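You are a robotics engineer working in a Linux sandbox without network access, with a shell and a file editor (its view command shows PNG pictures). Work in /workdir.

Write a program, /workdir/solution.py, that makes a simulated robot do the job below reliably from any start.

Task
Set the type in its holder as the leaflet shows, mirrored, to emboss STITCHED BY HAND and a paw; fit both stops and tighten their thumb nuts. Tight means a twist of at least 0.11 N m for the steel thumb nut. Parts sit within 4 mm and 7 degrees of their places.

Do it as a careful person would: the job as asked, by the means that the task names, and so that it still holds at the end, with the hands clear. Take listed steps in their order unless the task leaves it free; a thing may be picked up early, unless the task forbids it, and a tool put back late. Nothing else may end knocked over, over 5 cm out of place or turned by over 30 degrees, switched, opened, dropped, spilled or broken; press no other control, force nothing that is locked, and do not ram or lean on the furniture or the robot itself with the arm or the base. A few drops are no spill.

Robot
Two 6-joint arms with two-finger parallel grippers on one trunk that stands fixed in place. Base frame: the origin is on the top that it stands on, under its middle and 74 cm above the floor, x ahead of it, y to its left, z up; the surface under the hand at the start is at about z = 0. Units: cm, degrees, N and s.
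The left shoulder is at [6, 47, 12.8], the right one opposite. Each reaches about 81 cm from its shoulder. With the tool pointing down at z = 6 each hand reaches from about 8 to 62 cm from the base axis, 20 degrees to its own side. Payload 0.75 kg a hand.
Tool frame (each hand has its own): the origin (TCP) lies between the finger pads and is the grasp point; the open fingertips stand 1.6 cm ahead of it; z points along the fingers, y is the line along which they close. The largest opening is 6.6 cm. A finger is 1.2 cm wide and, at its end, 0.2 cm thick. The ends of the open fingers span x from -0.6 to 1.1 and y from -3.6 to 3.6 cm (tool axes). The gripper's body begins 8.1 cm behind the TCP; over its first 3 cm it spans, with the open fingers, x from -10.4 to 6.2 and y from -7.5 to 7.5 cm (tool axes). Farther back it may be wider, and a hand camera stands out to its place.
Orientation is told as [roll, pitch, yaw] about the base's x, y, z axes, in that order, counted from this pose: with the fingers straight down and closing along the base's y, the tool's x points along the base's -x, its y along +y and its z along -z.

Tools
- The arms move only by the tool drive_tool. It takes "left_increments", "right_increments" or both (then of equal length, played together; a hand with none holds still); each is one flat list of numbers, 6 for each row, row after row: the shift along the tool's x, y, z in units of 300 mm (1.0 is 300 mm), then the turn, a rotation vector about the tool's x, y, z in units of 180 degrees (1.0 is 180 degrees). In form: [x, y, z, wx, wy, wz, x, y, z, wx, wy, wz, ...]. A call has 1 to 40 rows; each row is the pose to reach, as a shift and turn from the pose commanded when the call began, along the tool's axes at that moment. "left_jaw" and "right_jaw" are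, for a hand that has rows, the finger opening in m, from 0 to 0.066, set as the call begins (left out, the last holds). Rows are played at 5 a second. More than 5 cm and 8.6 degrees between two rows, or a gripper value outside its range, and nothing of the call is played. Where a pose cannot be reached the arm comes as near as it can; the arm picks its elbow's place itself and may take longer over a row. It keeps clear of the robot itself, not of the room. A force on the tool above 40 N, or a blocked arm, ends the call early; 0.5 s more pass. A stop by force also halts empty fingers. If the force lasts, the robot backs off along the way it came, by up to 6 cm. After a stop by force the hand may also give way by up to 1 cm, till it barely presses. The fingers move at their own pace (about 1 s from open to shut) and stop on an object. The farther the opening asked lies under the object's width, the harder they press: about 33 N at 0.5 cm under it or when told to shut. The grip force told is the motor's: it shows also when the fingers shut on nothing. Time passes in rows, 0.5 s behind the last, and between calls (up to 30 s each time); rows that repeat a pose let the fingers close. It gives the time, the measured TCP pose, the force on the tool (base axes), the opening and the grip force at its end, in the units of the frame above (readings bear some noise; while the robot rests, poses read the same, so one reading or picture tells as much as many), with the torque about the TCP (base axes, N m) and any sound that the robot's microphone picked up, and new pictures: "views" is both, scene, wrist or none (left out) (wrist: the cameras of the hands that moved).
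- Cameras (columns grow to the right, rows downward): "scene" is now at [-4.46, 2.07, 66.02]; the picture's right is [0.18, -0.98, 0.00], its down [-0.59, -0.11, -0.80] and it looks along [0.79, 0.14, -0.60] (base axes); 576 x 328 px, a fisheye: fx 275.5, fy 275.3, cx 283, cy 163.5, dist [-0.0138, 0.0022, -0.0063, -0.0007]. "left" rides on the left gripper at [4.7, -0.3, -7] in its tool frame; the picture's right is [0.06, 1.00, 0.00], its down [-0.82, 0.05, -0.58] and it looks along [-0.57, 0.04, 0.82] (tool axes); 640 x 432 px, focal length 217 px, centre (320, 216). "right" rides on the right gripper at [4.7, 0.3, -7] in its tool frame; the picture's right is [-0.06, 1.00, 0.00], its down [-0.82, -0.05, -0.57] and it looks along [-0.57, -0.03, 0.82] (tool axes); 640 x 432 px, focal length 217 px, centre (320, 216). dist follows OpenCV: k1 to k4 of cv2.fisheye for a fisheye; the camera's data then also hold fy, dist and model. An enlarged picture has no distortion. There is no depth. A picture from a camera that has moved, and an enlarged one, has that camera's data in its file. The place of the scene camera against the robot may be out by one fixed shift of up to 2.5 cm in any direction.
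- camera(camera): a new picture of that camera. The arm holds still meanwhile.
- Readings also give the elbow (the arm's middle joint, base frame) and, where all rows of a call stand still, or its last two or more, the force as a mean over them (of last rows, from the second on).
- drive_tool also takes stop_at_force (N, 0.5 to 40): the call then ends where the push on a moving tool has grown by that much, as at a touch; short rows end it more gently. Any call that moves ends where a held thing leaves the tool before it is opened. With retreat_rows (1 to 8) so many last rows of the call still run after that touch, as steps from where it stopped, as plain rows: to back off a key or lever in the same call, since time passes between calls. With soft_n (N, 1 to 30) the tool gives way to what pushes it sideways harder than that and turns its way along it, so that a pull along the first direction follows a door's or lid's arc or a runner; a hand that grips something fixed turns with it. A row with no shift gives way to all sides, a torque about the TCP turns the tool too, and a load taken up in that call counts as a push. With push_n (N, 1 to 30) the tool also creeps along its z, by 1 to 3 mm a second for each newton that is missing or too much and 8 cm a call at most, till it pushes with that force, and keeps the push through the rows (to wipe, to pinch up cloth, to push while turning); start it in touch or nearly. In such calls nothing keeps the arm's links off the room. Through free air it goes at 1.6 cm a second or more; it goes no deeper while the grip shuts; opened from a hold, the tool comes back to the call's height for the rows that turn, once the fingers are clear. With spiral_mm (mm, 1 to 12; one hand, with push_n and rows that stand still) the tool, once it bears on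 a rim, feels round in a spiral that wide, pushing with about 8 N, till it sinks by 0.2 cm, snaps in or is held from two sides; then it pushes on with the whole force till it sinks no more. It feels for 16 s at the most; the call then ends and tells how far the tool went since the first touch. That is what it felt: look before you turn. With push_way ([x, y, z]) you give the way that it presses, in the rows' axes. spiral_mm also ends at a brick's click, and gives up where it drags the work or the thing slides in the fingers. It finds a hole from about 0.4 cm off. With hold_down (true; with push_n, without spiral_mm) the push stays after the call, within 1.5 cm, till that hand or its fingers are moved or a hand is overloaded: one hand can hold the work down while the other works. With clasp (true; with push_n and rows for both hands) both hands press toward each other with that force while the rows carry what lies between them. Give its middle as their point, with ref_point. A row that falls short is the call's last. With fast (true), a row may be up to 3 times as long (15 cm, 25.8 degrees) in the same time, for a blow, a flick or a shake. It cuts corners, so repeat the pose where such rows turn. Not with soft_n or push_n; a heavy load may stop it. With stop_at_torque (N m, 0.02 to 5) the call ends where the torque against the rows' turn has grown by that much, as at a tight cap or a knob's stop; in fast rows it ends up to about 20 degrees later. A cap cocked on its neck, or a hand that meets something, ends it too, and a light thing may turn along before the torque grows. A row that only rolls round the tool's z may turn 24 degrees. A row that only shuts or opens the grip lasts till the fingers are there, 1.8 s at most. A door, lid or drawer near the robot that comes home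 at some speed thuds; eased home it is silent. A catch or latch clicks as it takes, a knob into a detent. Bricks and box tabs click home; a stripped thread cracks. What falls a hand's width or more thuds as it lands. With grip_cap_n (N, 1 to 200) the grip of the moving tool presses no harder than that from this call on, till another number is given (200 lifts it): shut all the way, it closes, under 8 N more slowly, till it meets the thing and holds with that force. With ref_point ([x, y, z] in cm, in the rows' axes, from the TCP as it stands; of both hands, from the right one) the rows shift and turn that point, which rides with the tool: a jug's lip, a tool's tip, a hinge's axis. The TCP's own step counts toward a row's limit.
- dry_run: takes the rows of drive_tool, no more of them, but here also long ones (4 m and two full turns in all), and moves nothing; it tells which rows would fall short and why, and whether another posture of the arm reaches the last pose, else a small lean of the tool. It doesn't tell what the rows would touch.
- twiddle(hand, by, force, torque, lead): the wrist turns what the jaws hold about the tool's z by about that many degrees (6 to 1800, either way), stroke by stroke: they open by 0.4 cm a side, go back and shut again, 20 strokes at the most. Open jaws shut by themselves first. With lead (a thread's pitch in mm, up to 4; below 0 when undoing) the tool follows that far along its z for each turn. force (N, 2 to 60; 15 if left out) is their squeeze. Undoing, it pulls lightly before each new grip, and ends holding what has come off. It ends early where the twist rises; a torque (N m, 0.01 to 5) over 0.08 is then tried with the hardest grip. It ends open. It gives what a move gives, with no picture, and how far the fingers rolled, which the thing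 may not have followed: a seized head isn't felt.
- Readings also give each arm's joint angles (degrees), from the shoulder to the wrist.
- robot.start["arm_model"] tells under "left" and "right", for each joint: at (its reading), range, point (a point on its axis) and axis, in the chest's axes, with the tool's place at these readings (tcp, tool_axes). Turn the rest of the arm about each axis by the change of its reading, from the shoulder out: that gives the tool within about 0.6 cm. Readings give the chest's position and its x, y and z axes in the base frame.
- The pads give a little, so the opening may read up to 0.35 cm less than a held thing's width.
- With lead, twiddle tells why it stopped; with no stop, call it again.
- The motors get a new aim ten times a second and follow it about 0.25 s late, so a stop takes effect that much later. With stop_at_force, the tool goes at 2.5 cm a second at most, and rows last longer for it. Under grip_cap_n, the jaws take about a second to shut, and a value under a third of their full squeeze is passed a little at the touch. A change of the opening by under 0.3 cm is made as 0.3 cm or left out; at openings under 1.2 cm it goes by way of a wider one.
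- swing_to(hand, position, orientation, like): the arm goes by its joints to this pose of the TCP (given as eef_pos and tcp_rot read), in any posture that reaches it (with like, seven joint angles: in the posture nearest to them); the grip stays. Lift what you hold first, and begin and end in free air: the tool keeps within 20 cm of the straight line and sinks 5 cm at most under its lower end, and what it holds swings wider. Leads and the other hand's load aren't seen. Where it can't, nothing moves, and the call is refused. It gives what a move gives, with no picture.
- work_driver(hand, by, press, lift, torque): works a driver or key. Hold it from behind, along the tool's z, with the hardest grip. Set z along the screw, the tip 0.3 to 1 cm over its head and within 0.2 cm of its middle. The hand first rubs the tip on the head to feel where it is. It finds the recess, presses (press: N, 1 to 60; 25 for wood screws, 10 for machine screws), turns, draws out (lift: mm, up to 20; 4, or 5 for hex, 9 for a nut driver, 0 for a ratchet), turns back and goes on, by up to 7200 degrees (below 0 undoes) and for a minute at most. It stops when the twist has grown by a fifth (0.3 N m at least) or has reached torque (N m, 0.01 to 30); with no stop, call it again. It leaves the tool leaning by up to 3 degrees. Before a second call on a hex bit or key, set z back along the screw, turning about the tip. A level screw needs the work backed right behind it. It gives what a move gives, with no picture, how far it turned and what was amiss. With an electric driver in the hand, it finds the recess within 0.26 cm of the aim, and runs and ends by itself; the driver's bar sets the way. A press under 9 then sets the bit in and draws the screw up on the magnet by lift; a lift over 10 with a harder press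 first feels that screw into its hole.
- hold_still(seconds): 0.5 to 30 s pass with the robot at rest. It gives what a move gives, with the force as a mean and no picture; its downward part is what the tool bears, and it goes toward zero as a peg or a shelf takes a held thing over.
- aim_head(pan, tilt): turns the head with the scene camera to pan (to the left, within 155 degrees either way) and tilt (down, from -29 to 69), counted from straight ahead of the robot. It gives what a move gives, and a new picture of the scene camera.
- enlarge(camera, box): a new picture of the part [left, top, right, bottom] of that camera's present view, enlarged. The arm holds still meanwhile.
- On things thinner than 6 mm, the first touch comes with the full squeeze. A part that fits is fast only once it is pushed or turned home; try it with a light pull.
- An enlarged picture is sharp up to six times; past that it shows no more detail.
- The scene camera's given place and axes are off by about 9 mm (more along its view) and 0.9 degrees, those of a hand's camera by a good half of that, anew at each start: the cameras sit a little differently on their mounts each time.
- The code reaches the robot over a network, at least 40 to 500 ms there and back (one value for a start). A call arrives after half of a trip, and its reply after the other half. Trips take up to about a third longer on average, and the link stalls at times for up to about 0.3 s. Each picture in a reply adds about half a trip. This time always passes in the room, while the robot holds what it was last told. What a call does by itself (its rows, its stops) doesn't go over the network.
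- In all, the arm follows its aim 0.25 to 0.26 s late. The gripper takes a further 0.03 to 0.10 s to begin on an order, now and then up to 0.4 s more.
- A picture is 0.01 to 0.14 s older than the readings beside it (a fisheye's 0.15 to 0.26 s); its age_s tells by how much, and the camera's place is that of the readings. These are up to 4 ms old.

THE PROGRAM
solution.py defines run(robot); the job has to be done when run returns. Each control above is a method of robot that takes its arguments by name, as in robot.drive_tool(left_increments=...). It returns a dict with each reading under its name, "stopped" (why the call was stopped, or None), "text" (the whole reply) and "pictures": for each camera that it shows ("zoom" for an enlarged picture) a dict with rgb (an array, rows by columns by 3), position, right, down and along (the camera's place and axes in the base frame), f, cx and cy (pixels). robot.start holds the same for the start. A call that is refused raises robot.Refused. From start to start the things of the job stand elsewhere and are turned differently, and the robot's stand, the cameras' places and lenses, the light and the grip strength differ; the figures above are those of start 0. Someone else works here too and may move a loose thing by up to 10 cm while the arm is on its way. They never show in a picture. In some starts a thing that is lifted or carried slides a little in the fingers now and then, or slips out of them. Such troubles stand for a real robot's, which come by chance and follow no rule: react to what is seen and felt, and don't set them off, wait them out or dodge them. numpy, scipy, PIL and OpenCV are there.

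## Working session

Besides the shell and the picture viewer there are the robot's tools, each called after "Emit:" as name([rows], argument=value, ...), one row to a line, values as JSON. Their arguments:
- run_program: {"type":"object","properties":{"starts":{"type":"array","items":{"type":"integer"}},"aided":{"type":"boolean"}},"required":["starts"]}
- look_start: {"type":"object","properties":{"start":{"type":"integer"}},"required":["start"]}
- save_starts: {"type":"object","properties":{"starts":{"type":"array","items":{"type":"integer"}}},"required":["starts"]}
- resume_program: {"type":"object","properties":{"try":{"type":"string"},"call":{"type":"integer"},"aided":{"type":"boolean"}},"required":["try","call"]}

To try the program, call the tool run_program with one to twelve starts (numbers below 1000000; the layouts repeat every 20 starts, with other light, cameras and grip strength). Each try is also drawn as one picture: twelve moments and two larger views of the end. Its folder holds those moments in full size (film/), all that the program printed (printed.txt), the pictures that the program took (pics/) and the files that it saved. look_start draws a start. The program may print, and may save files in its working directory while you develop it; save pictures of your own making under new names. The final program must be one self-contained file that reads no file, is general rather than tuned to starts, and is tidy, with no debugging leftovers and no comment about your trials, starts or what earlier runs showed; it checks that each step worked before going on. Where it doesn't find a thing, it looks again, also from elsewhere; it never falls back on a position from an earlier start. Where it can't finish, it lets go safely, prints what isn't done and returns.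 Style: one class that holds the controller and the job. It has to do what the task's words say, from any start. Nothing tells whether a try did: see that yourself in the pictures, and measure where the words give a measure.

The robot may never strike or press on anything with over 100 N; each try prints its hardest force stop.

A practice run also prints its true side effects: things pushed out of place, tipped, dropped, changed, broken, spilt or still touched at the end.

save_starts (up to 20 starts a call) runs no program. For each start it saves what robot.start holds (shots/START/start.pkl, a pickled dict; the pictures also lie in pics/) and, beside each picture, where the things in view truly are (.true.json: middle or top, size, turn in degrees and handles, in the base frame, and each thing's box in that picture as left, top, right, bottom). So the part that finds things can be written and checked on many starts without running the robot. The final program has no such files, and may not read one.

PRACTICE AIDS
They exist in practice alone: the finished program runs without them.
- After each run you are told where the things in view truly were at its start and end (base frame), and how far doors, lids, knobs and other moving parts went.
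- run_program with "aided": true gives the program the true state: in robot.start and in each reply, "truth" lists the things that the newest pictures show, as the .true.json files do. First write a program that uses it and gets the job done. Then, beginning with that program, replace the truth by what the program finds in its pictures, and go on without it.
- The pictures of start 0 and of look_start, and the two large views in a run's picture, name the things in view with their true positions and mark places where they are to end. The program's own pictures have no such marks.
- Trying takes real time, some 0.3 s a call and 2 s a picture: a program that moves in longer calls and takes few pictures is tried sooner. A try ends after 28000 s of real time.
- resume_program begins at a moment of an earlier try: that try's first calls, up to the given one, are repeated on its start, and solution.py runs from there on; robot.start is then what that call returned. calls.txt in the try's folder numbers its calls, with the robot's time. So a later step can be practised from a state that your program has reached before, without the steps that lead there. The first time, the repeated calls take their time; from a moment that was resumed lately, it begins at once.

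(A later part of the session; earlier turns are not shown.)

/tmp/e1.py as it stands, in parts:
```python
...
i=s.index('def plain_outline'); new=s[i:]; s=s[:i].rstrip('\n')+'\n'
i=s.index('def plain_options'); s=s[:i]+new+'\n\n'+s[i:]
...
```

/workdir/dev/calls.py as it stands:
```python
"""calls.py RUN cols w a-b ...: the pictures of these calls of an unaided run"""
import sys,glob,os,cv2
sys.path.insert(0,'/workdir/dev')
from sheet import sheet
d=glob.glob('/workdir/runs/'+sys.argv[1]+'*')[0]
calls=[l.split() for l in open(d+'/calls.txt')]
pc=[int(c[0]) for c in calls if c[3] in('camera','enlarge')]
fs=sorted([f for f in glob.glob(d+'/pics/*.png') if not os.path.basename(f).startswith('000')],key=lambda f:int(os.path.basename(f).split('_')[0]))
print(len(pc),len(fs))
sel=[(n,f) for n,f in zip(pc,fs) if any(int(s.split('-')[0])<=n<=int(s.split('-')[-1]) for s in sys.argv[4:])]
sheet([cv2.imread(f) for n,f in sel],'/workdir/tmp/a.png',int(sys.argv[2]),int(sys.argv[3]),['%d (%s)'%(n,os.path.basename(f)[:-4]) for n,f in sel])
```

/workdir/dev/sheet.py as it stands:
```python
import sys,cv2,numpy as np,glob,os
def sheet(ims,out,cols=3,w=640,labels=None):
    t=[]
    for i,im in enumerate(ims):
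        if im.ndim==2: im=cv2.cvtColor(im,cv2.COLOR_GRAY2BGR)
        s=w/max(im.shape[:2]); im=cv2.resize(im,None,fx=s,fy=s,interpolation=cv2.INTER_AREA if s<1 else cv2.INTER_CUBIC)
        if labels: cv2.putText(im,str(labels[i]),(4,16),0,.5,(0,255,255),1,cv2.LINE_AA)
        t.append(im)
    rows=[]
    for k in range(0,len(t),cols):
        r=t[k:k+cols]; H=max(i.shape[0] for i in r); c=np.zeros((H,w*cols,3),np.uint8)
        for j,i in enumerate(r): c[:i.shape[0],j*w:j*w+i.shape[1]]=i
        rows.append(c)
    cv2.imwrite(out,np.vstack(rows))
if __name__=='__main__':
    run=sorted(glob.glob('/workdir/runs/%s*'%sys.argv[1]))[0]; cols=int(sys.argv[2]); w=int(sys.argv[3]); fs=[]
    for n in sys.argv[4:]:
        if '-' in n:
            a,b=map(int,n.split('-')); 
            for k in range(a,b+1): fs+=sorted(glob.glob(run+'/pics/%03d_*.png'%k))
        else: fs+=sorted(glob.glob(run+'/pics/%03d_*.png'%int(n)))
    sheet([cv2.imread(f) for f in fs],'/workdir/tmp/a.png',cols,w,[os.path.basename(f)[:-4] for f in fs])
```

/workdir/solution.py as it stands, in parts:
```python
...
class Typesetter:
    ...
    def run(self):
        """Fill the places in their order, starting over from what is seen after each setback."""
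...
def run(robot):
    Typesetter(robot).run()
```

View /workdir/tmp/b.png

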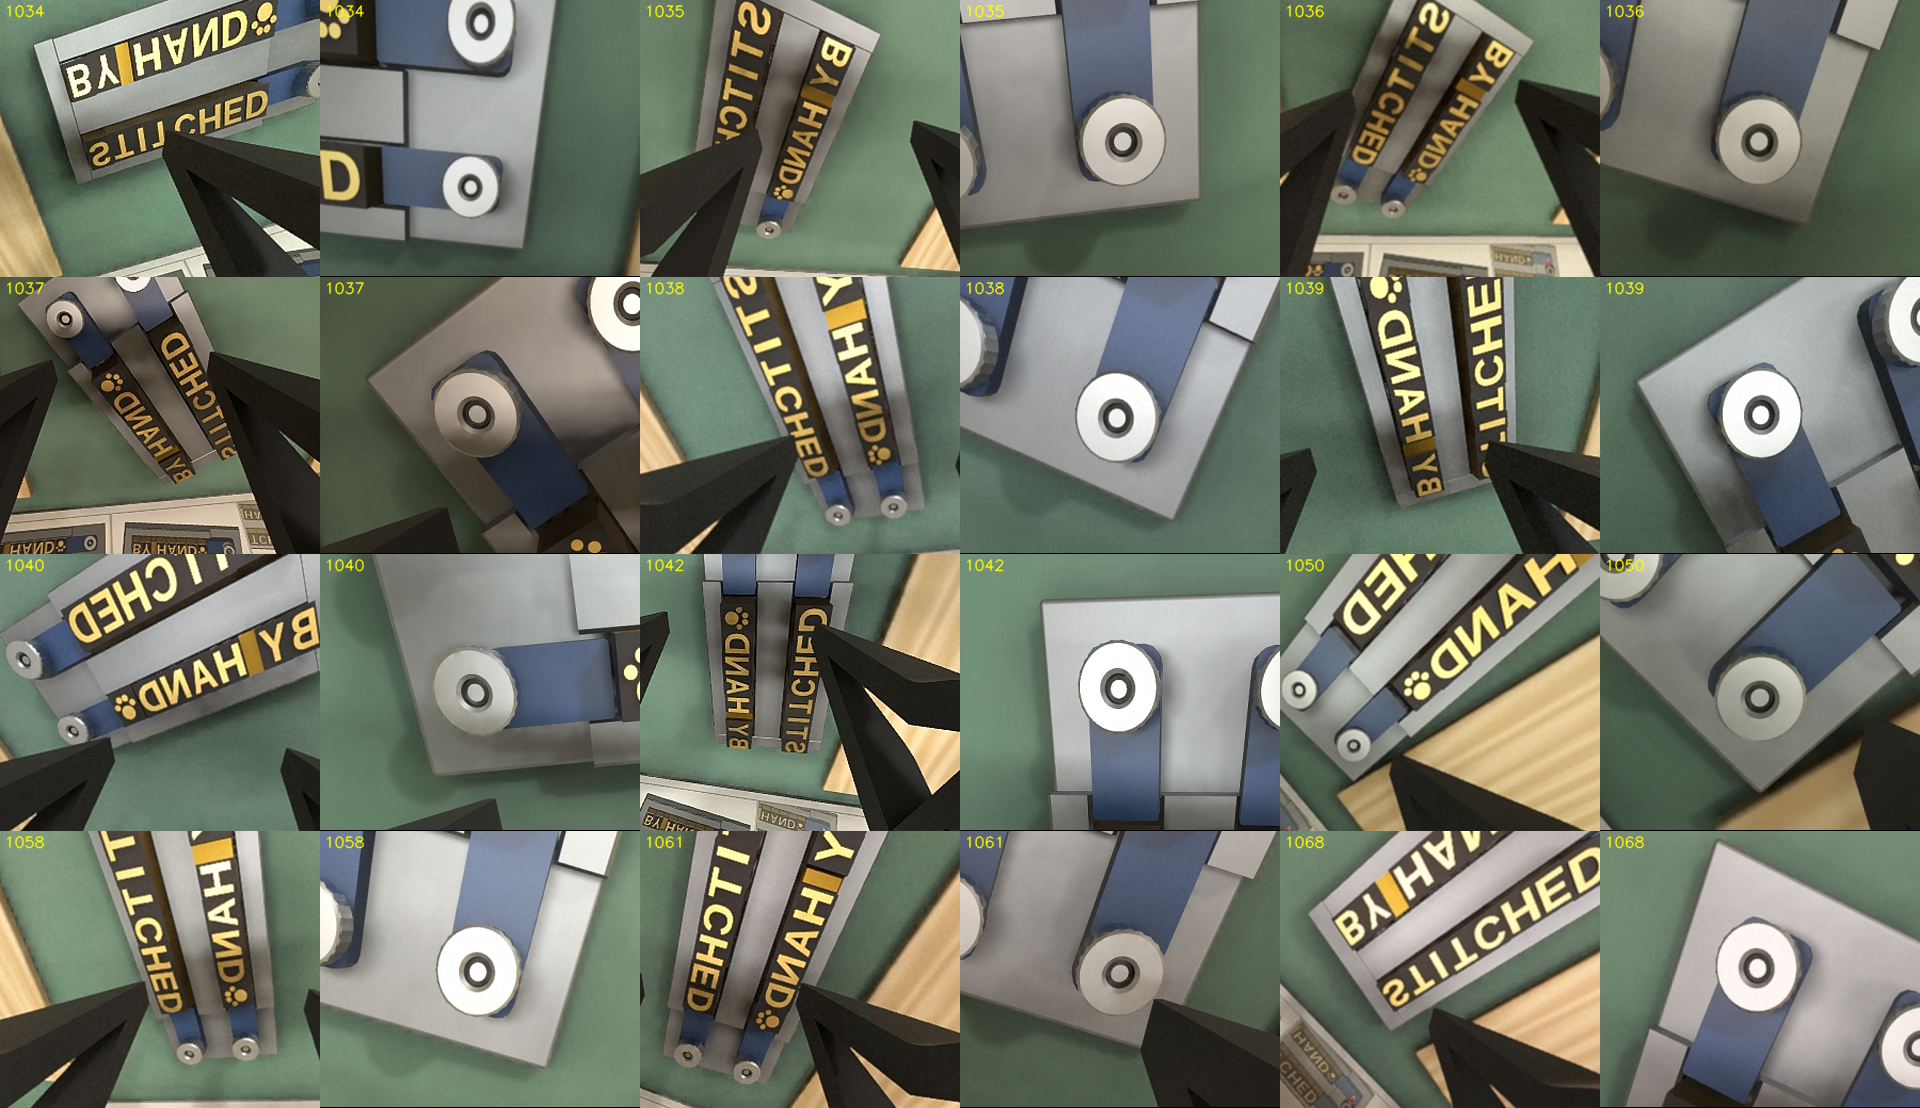

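View /workdir/tmp/a.png

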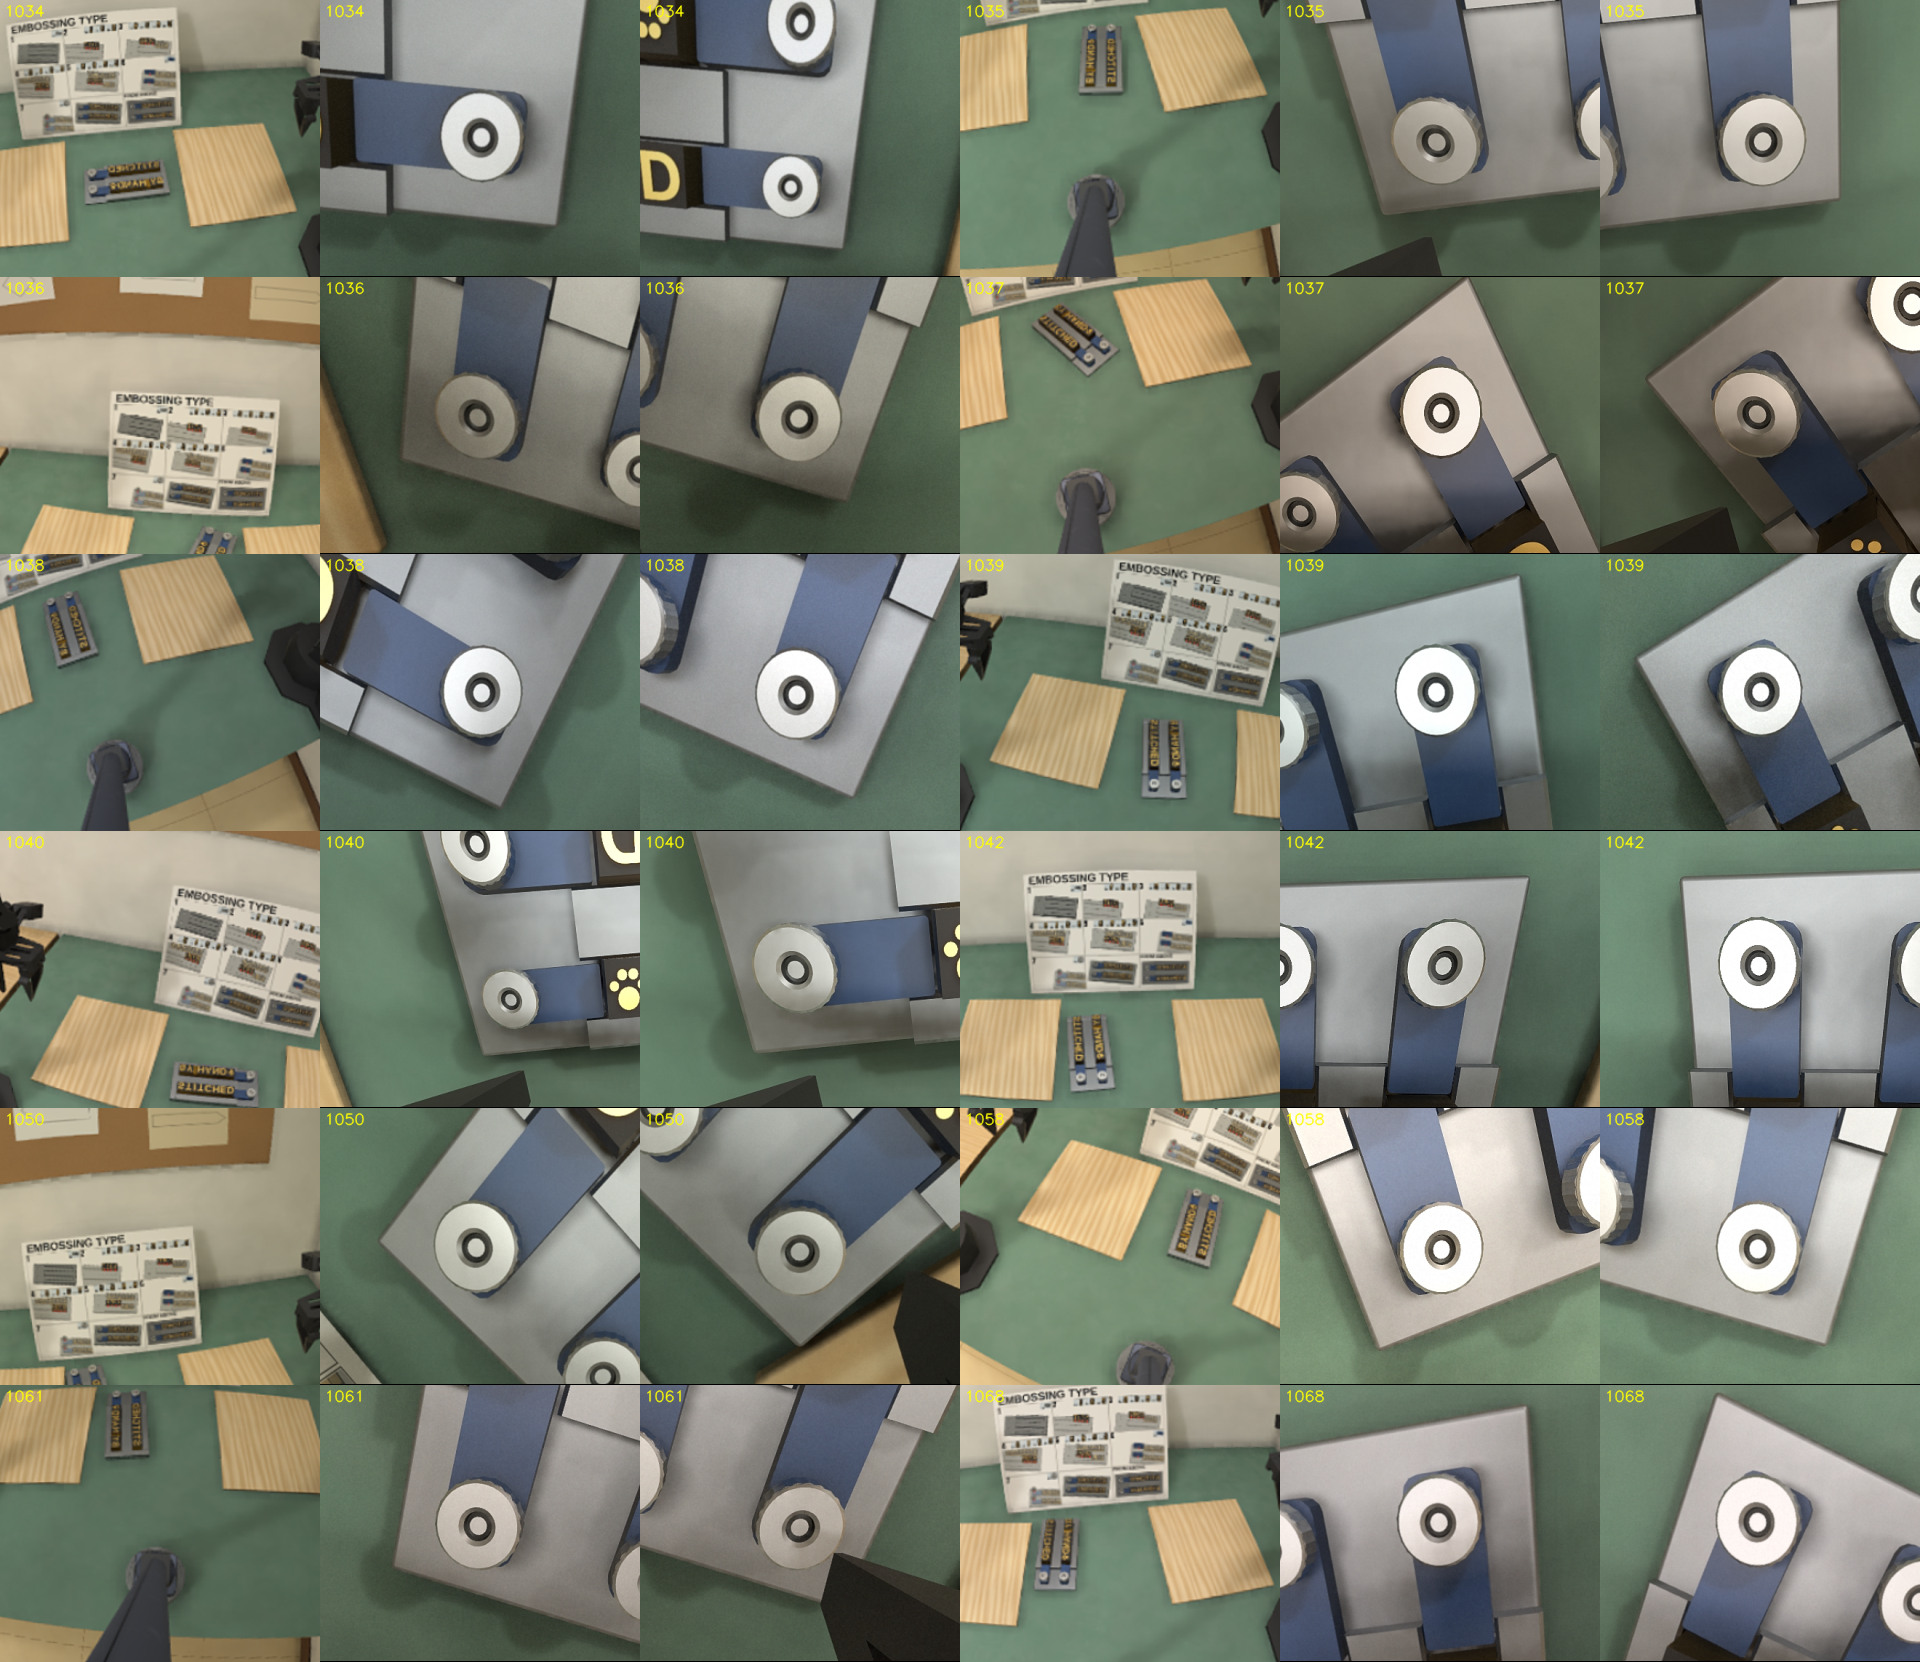

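```bash
cd /workdir && sed -n 1218,1233p runs/029_start1035/calls.txt | tr '\n' ';'; echo; python dev/calls.py 029_start1035 5 320 1205-1240 && cp tmp/a.png tmp/b.png && python - <<'E'
import subprocess
calls=[l.split() for l in open('/workdir/runs/029_start1061/calls.txt')]
sw=[int(c[0]) for c in calls if c[3]=='swing_to'][2:5]
pics=[int(c[0]) for c in calls if c[3]=='enlarge']
sel=[]
for s in sw: sel+=[str(p) for p in [p for p in pics if p<s][-2:]]
subprocess.run(['python','dev/calls.py','029_start1061','6','260']+sel)
import cv2,numpy as np
a,b=cv2.imread('tmp/a.png'),cv2.imread('tmp/b.png'); w=max(a.shape[1],b.shape[1])
cv2.imwrite('tmp/a.png',np.vstack([np.pad(i,((0,0),(0,w-i.shape[1]),(0,0))) for i in (b,a)]))
E
grep -nE "open\(|pickle|truth|imwrite|\.json|TODO|debug" solution.py | grep -v "reopen(" ; grep -n "print(" solution.py; grep -c "^class " solution.py
```

```text
1218 1312.7 s drive_tool;1219 1312.8 s enlarge;1220 1313.0 s camera;1221 1314.0 s drive_tool;1222 1314.1 s enlarge;1223 1314.3 s camera;1224 1315.2 s drive_tool;1225 1315.3 s enlarge;1226 1315.5 s camera;1227 1316.4 s drive_tool;1228 1316.5 s enlarge;1229 1316.6 s camera;1230 1318.0 s drive_tool;1231 1319.3 s drive_tool;1232 1320.1 s swing_to;1233 1324.1 s drive_tool;
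670 670
731 731
1873:                print('Setback:', setback)
1888:        print('Not done: ' + ', '.join(undone) if undone else 'The type is set and both nuts are tight.')
1889:        print('The nuts took %.3f and %.3f N m.' % tuple(place.twist for place in self.places[-2:]))
1
```

View /workdir/tmp/a.png

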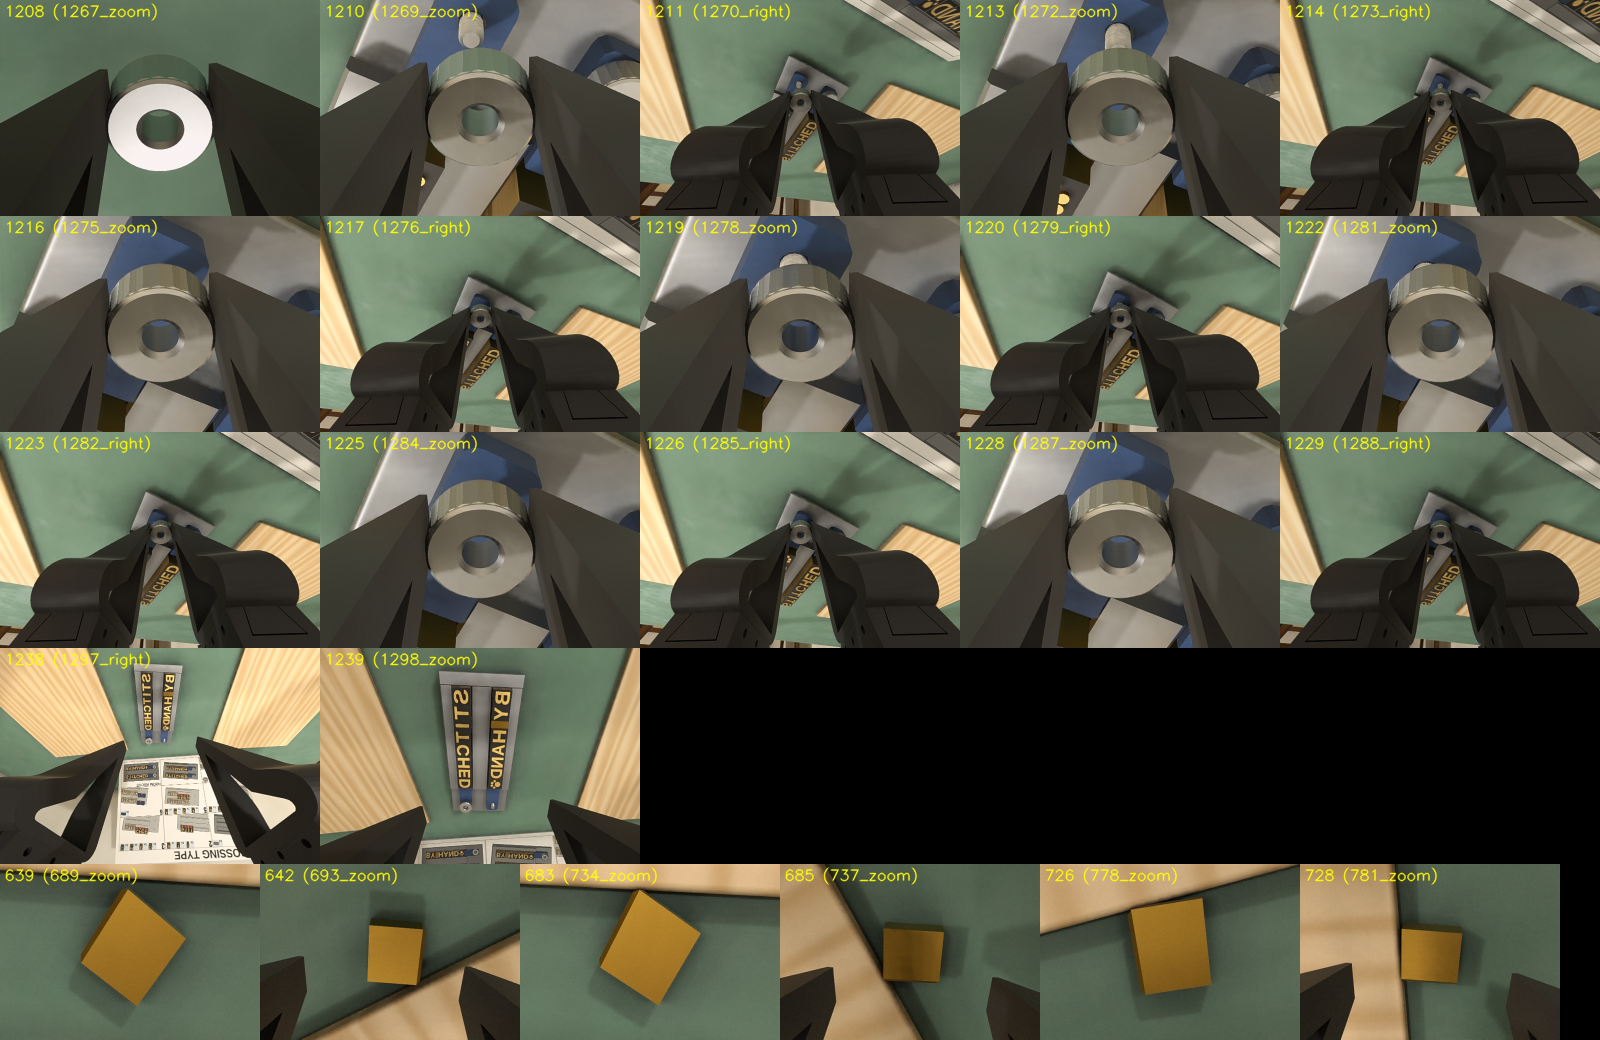

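```bash
cd /workdir && rm -rf runs/029_*/pics; cmp solution.py runs/029_start1068/solution.py && echo "solution.py is the tested file"; for d in runs/00[0-3]*; do echo "$d: $(wc -l < $d/solution.py) lines, $(wc -l < $d/calls.txt) calls, truth refs $(grep -c truth $d/solution.py)"; done; echo; for d in runs/*; do [ -f $d/solution.py ] && ! grep -q truth $d/solution.py && echo $d; done | grep -v "02[6-9]_"
```

```text
solution.py is the tested file
runs/002_start1:  lines,  calls, truth refs 
runs/003_start4: 22 lines, 9 calls, truth refs 3

runs/004_start4
runs/005_start4
runs/006_start4
runs/007_start1
runs/007_start2
runs/007_start4
runs/009_start16
runs/009_start3bash: runs/002_start1/solution.py: No such file or directory
bash: runs/002_start1/calls.txt: No such file or directory
grep: runs/002_start1/solution.py: No such file or directory
```

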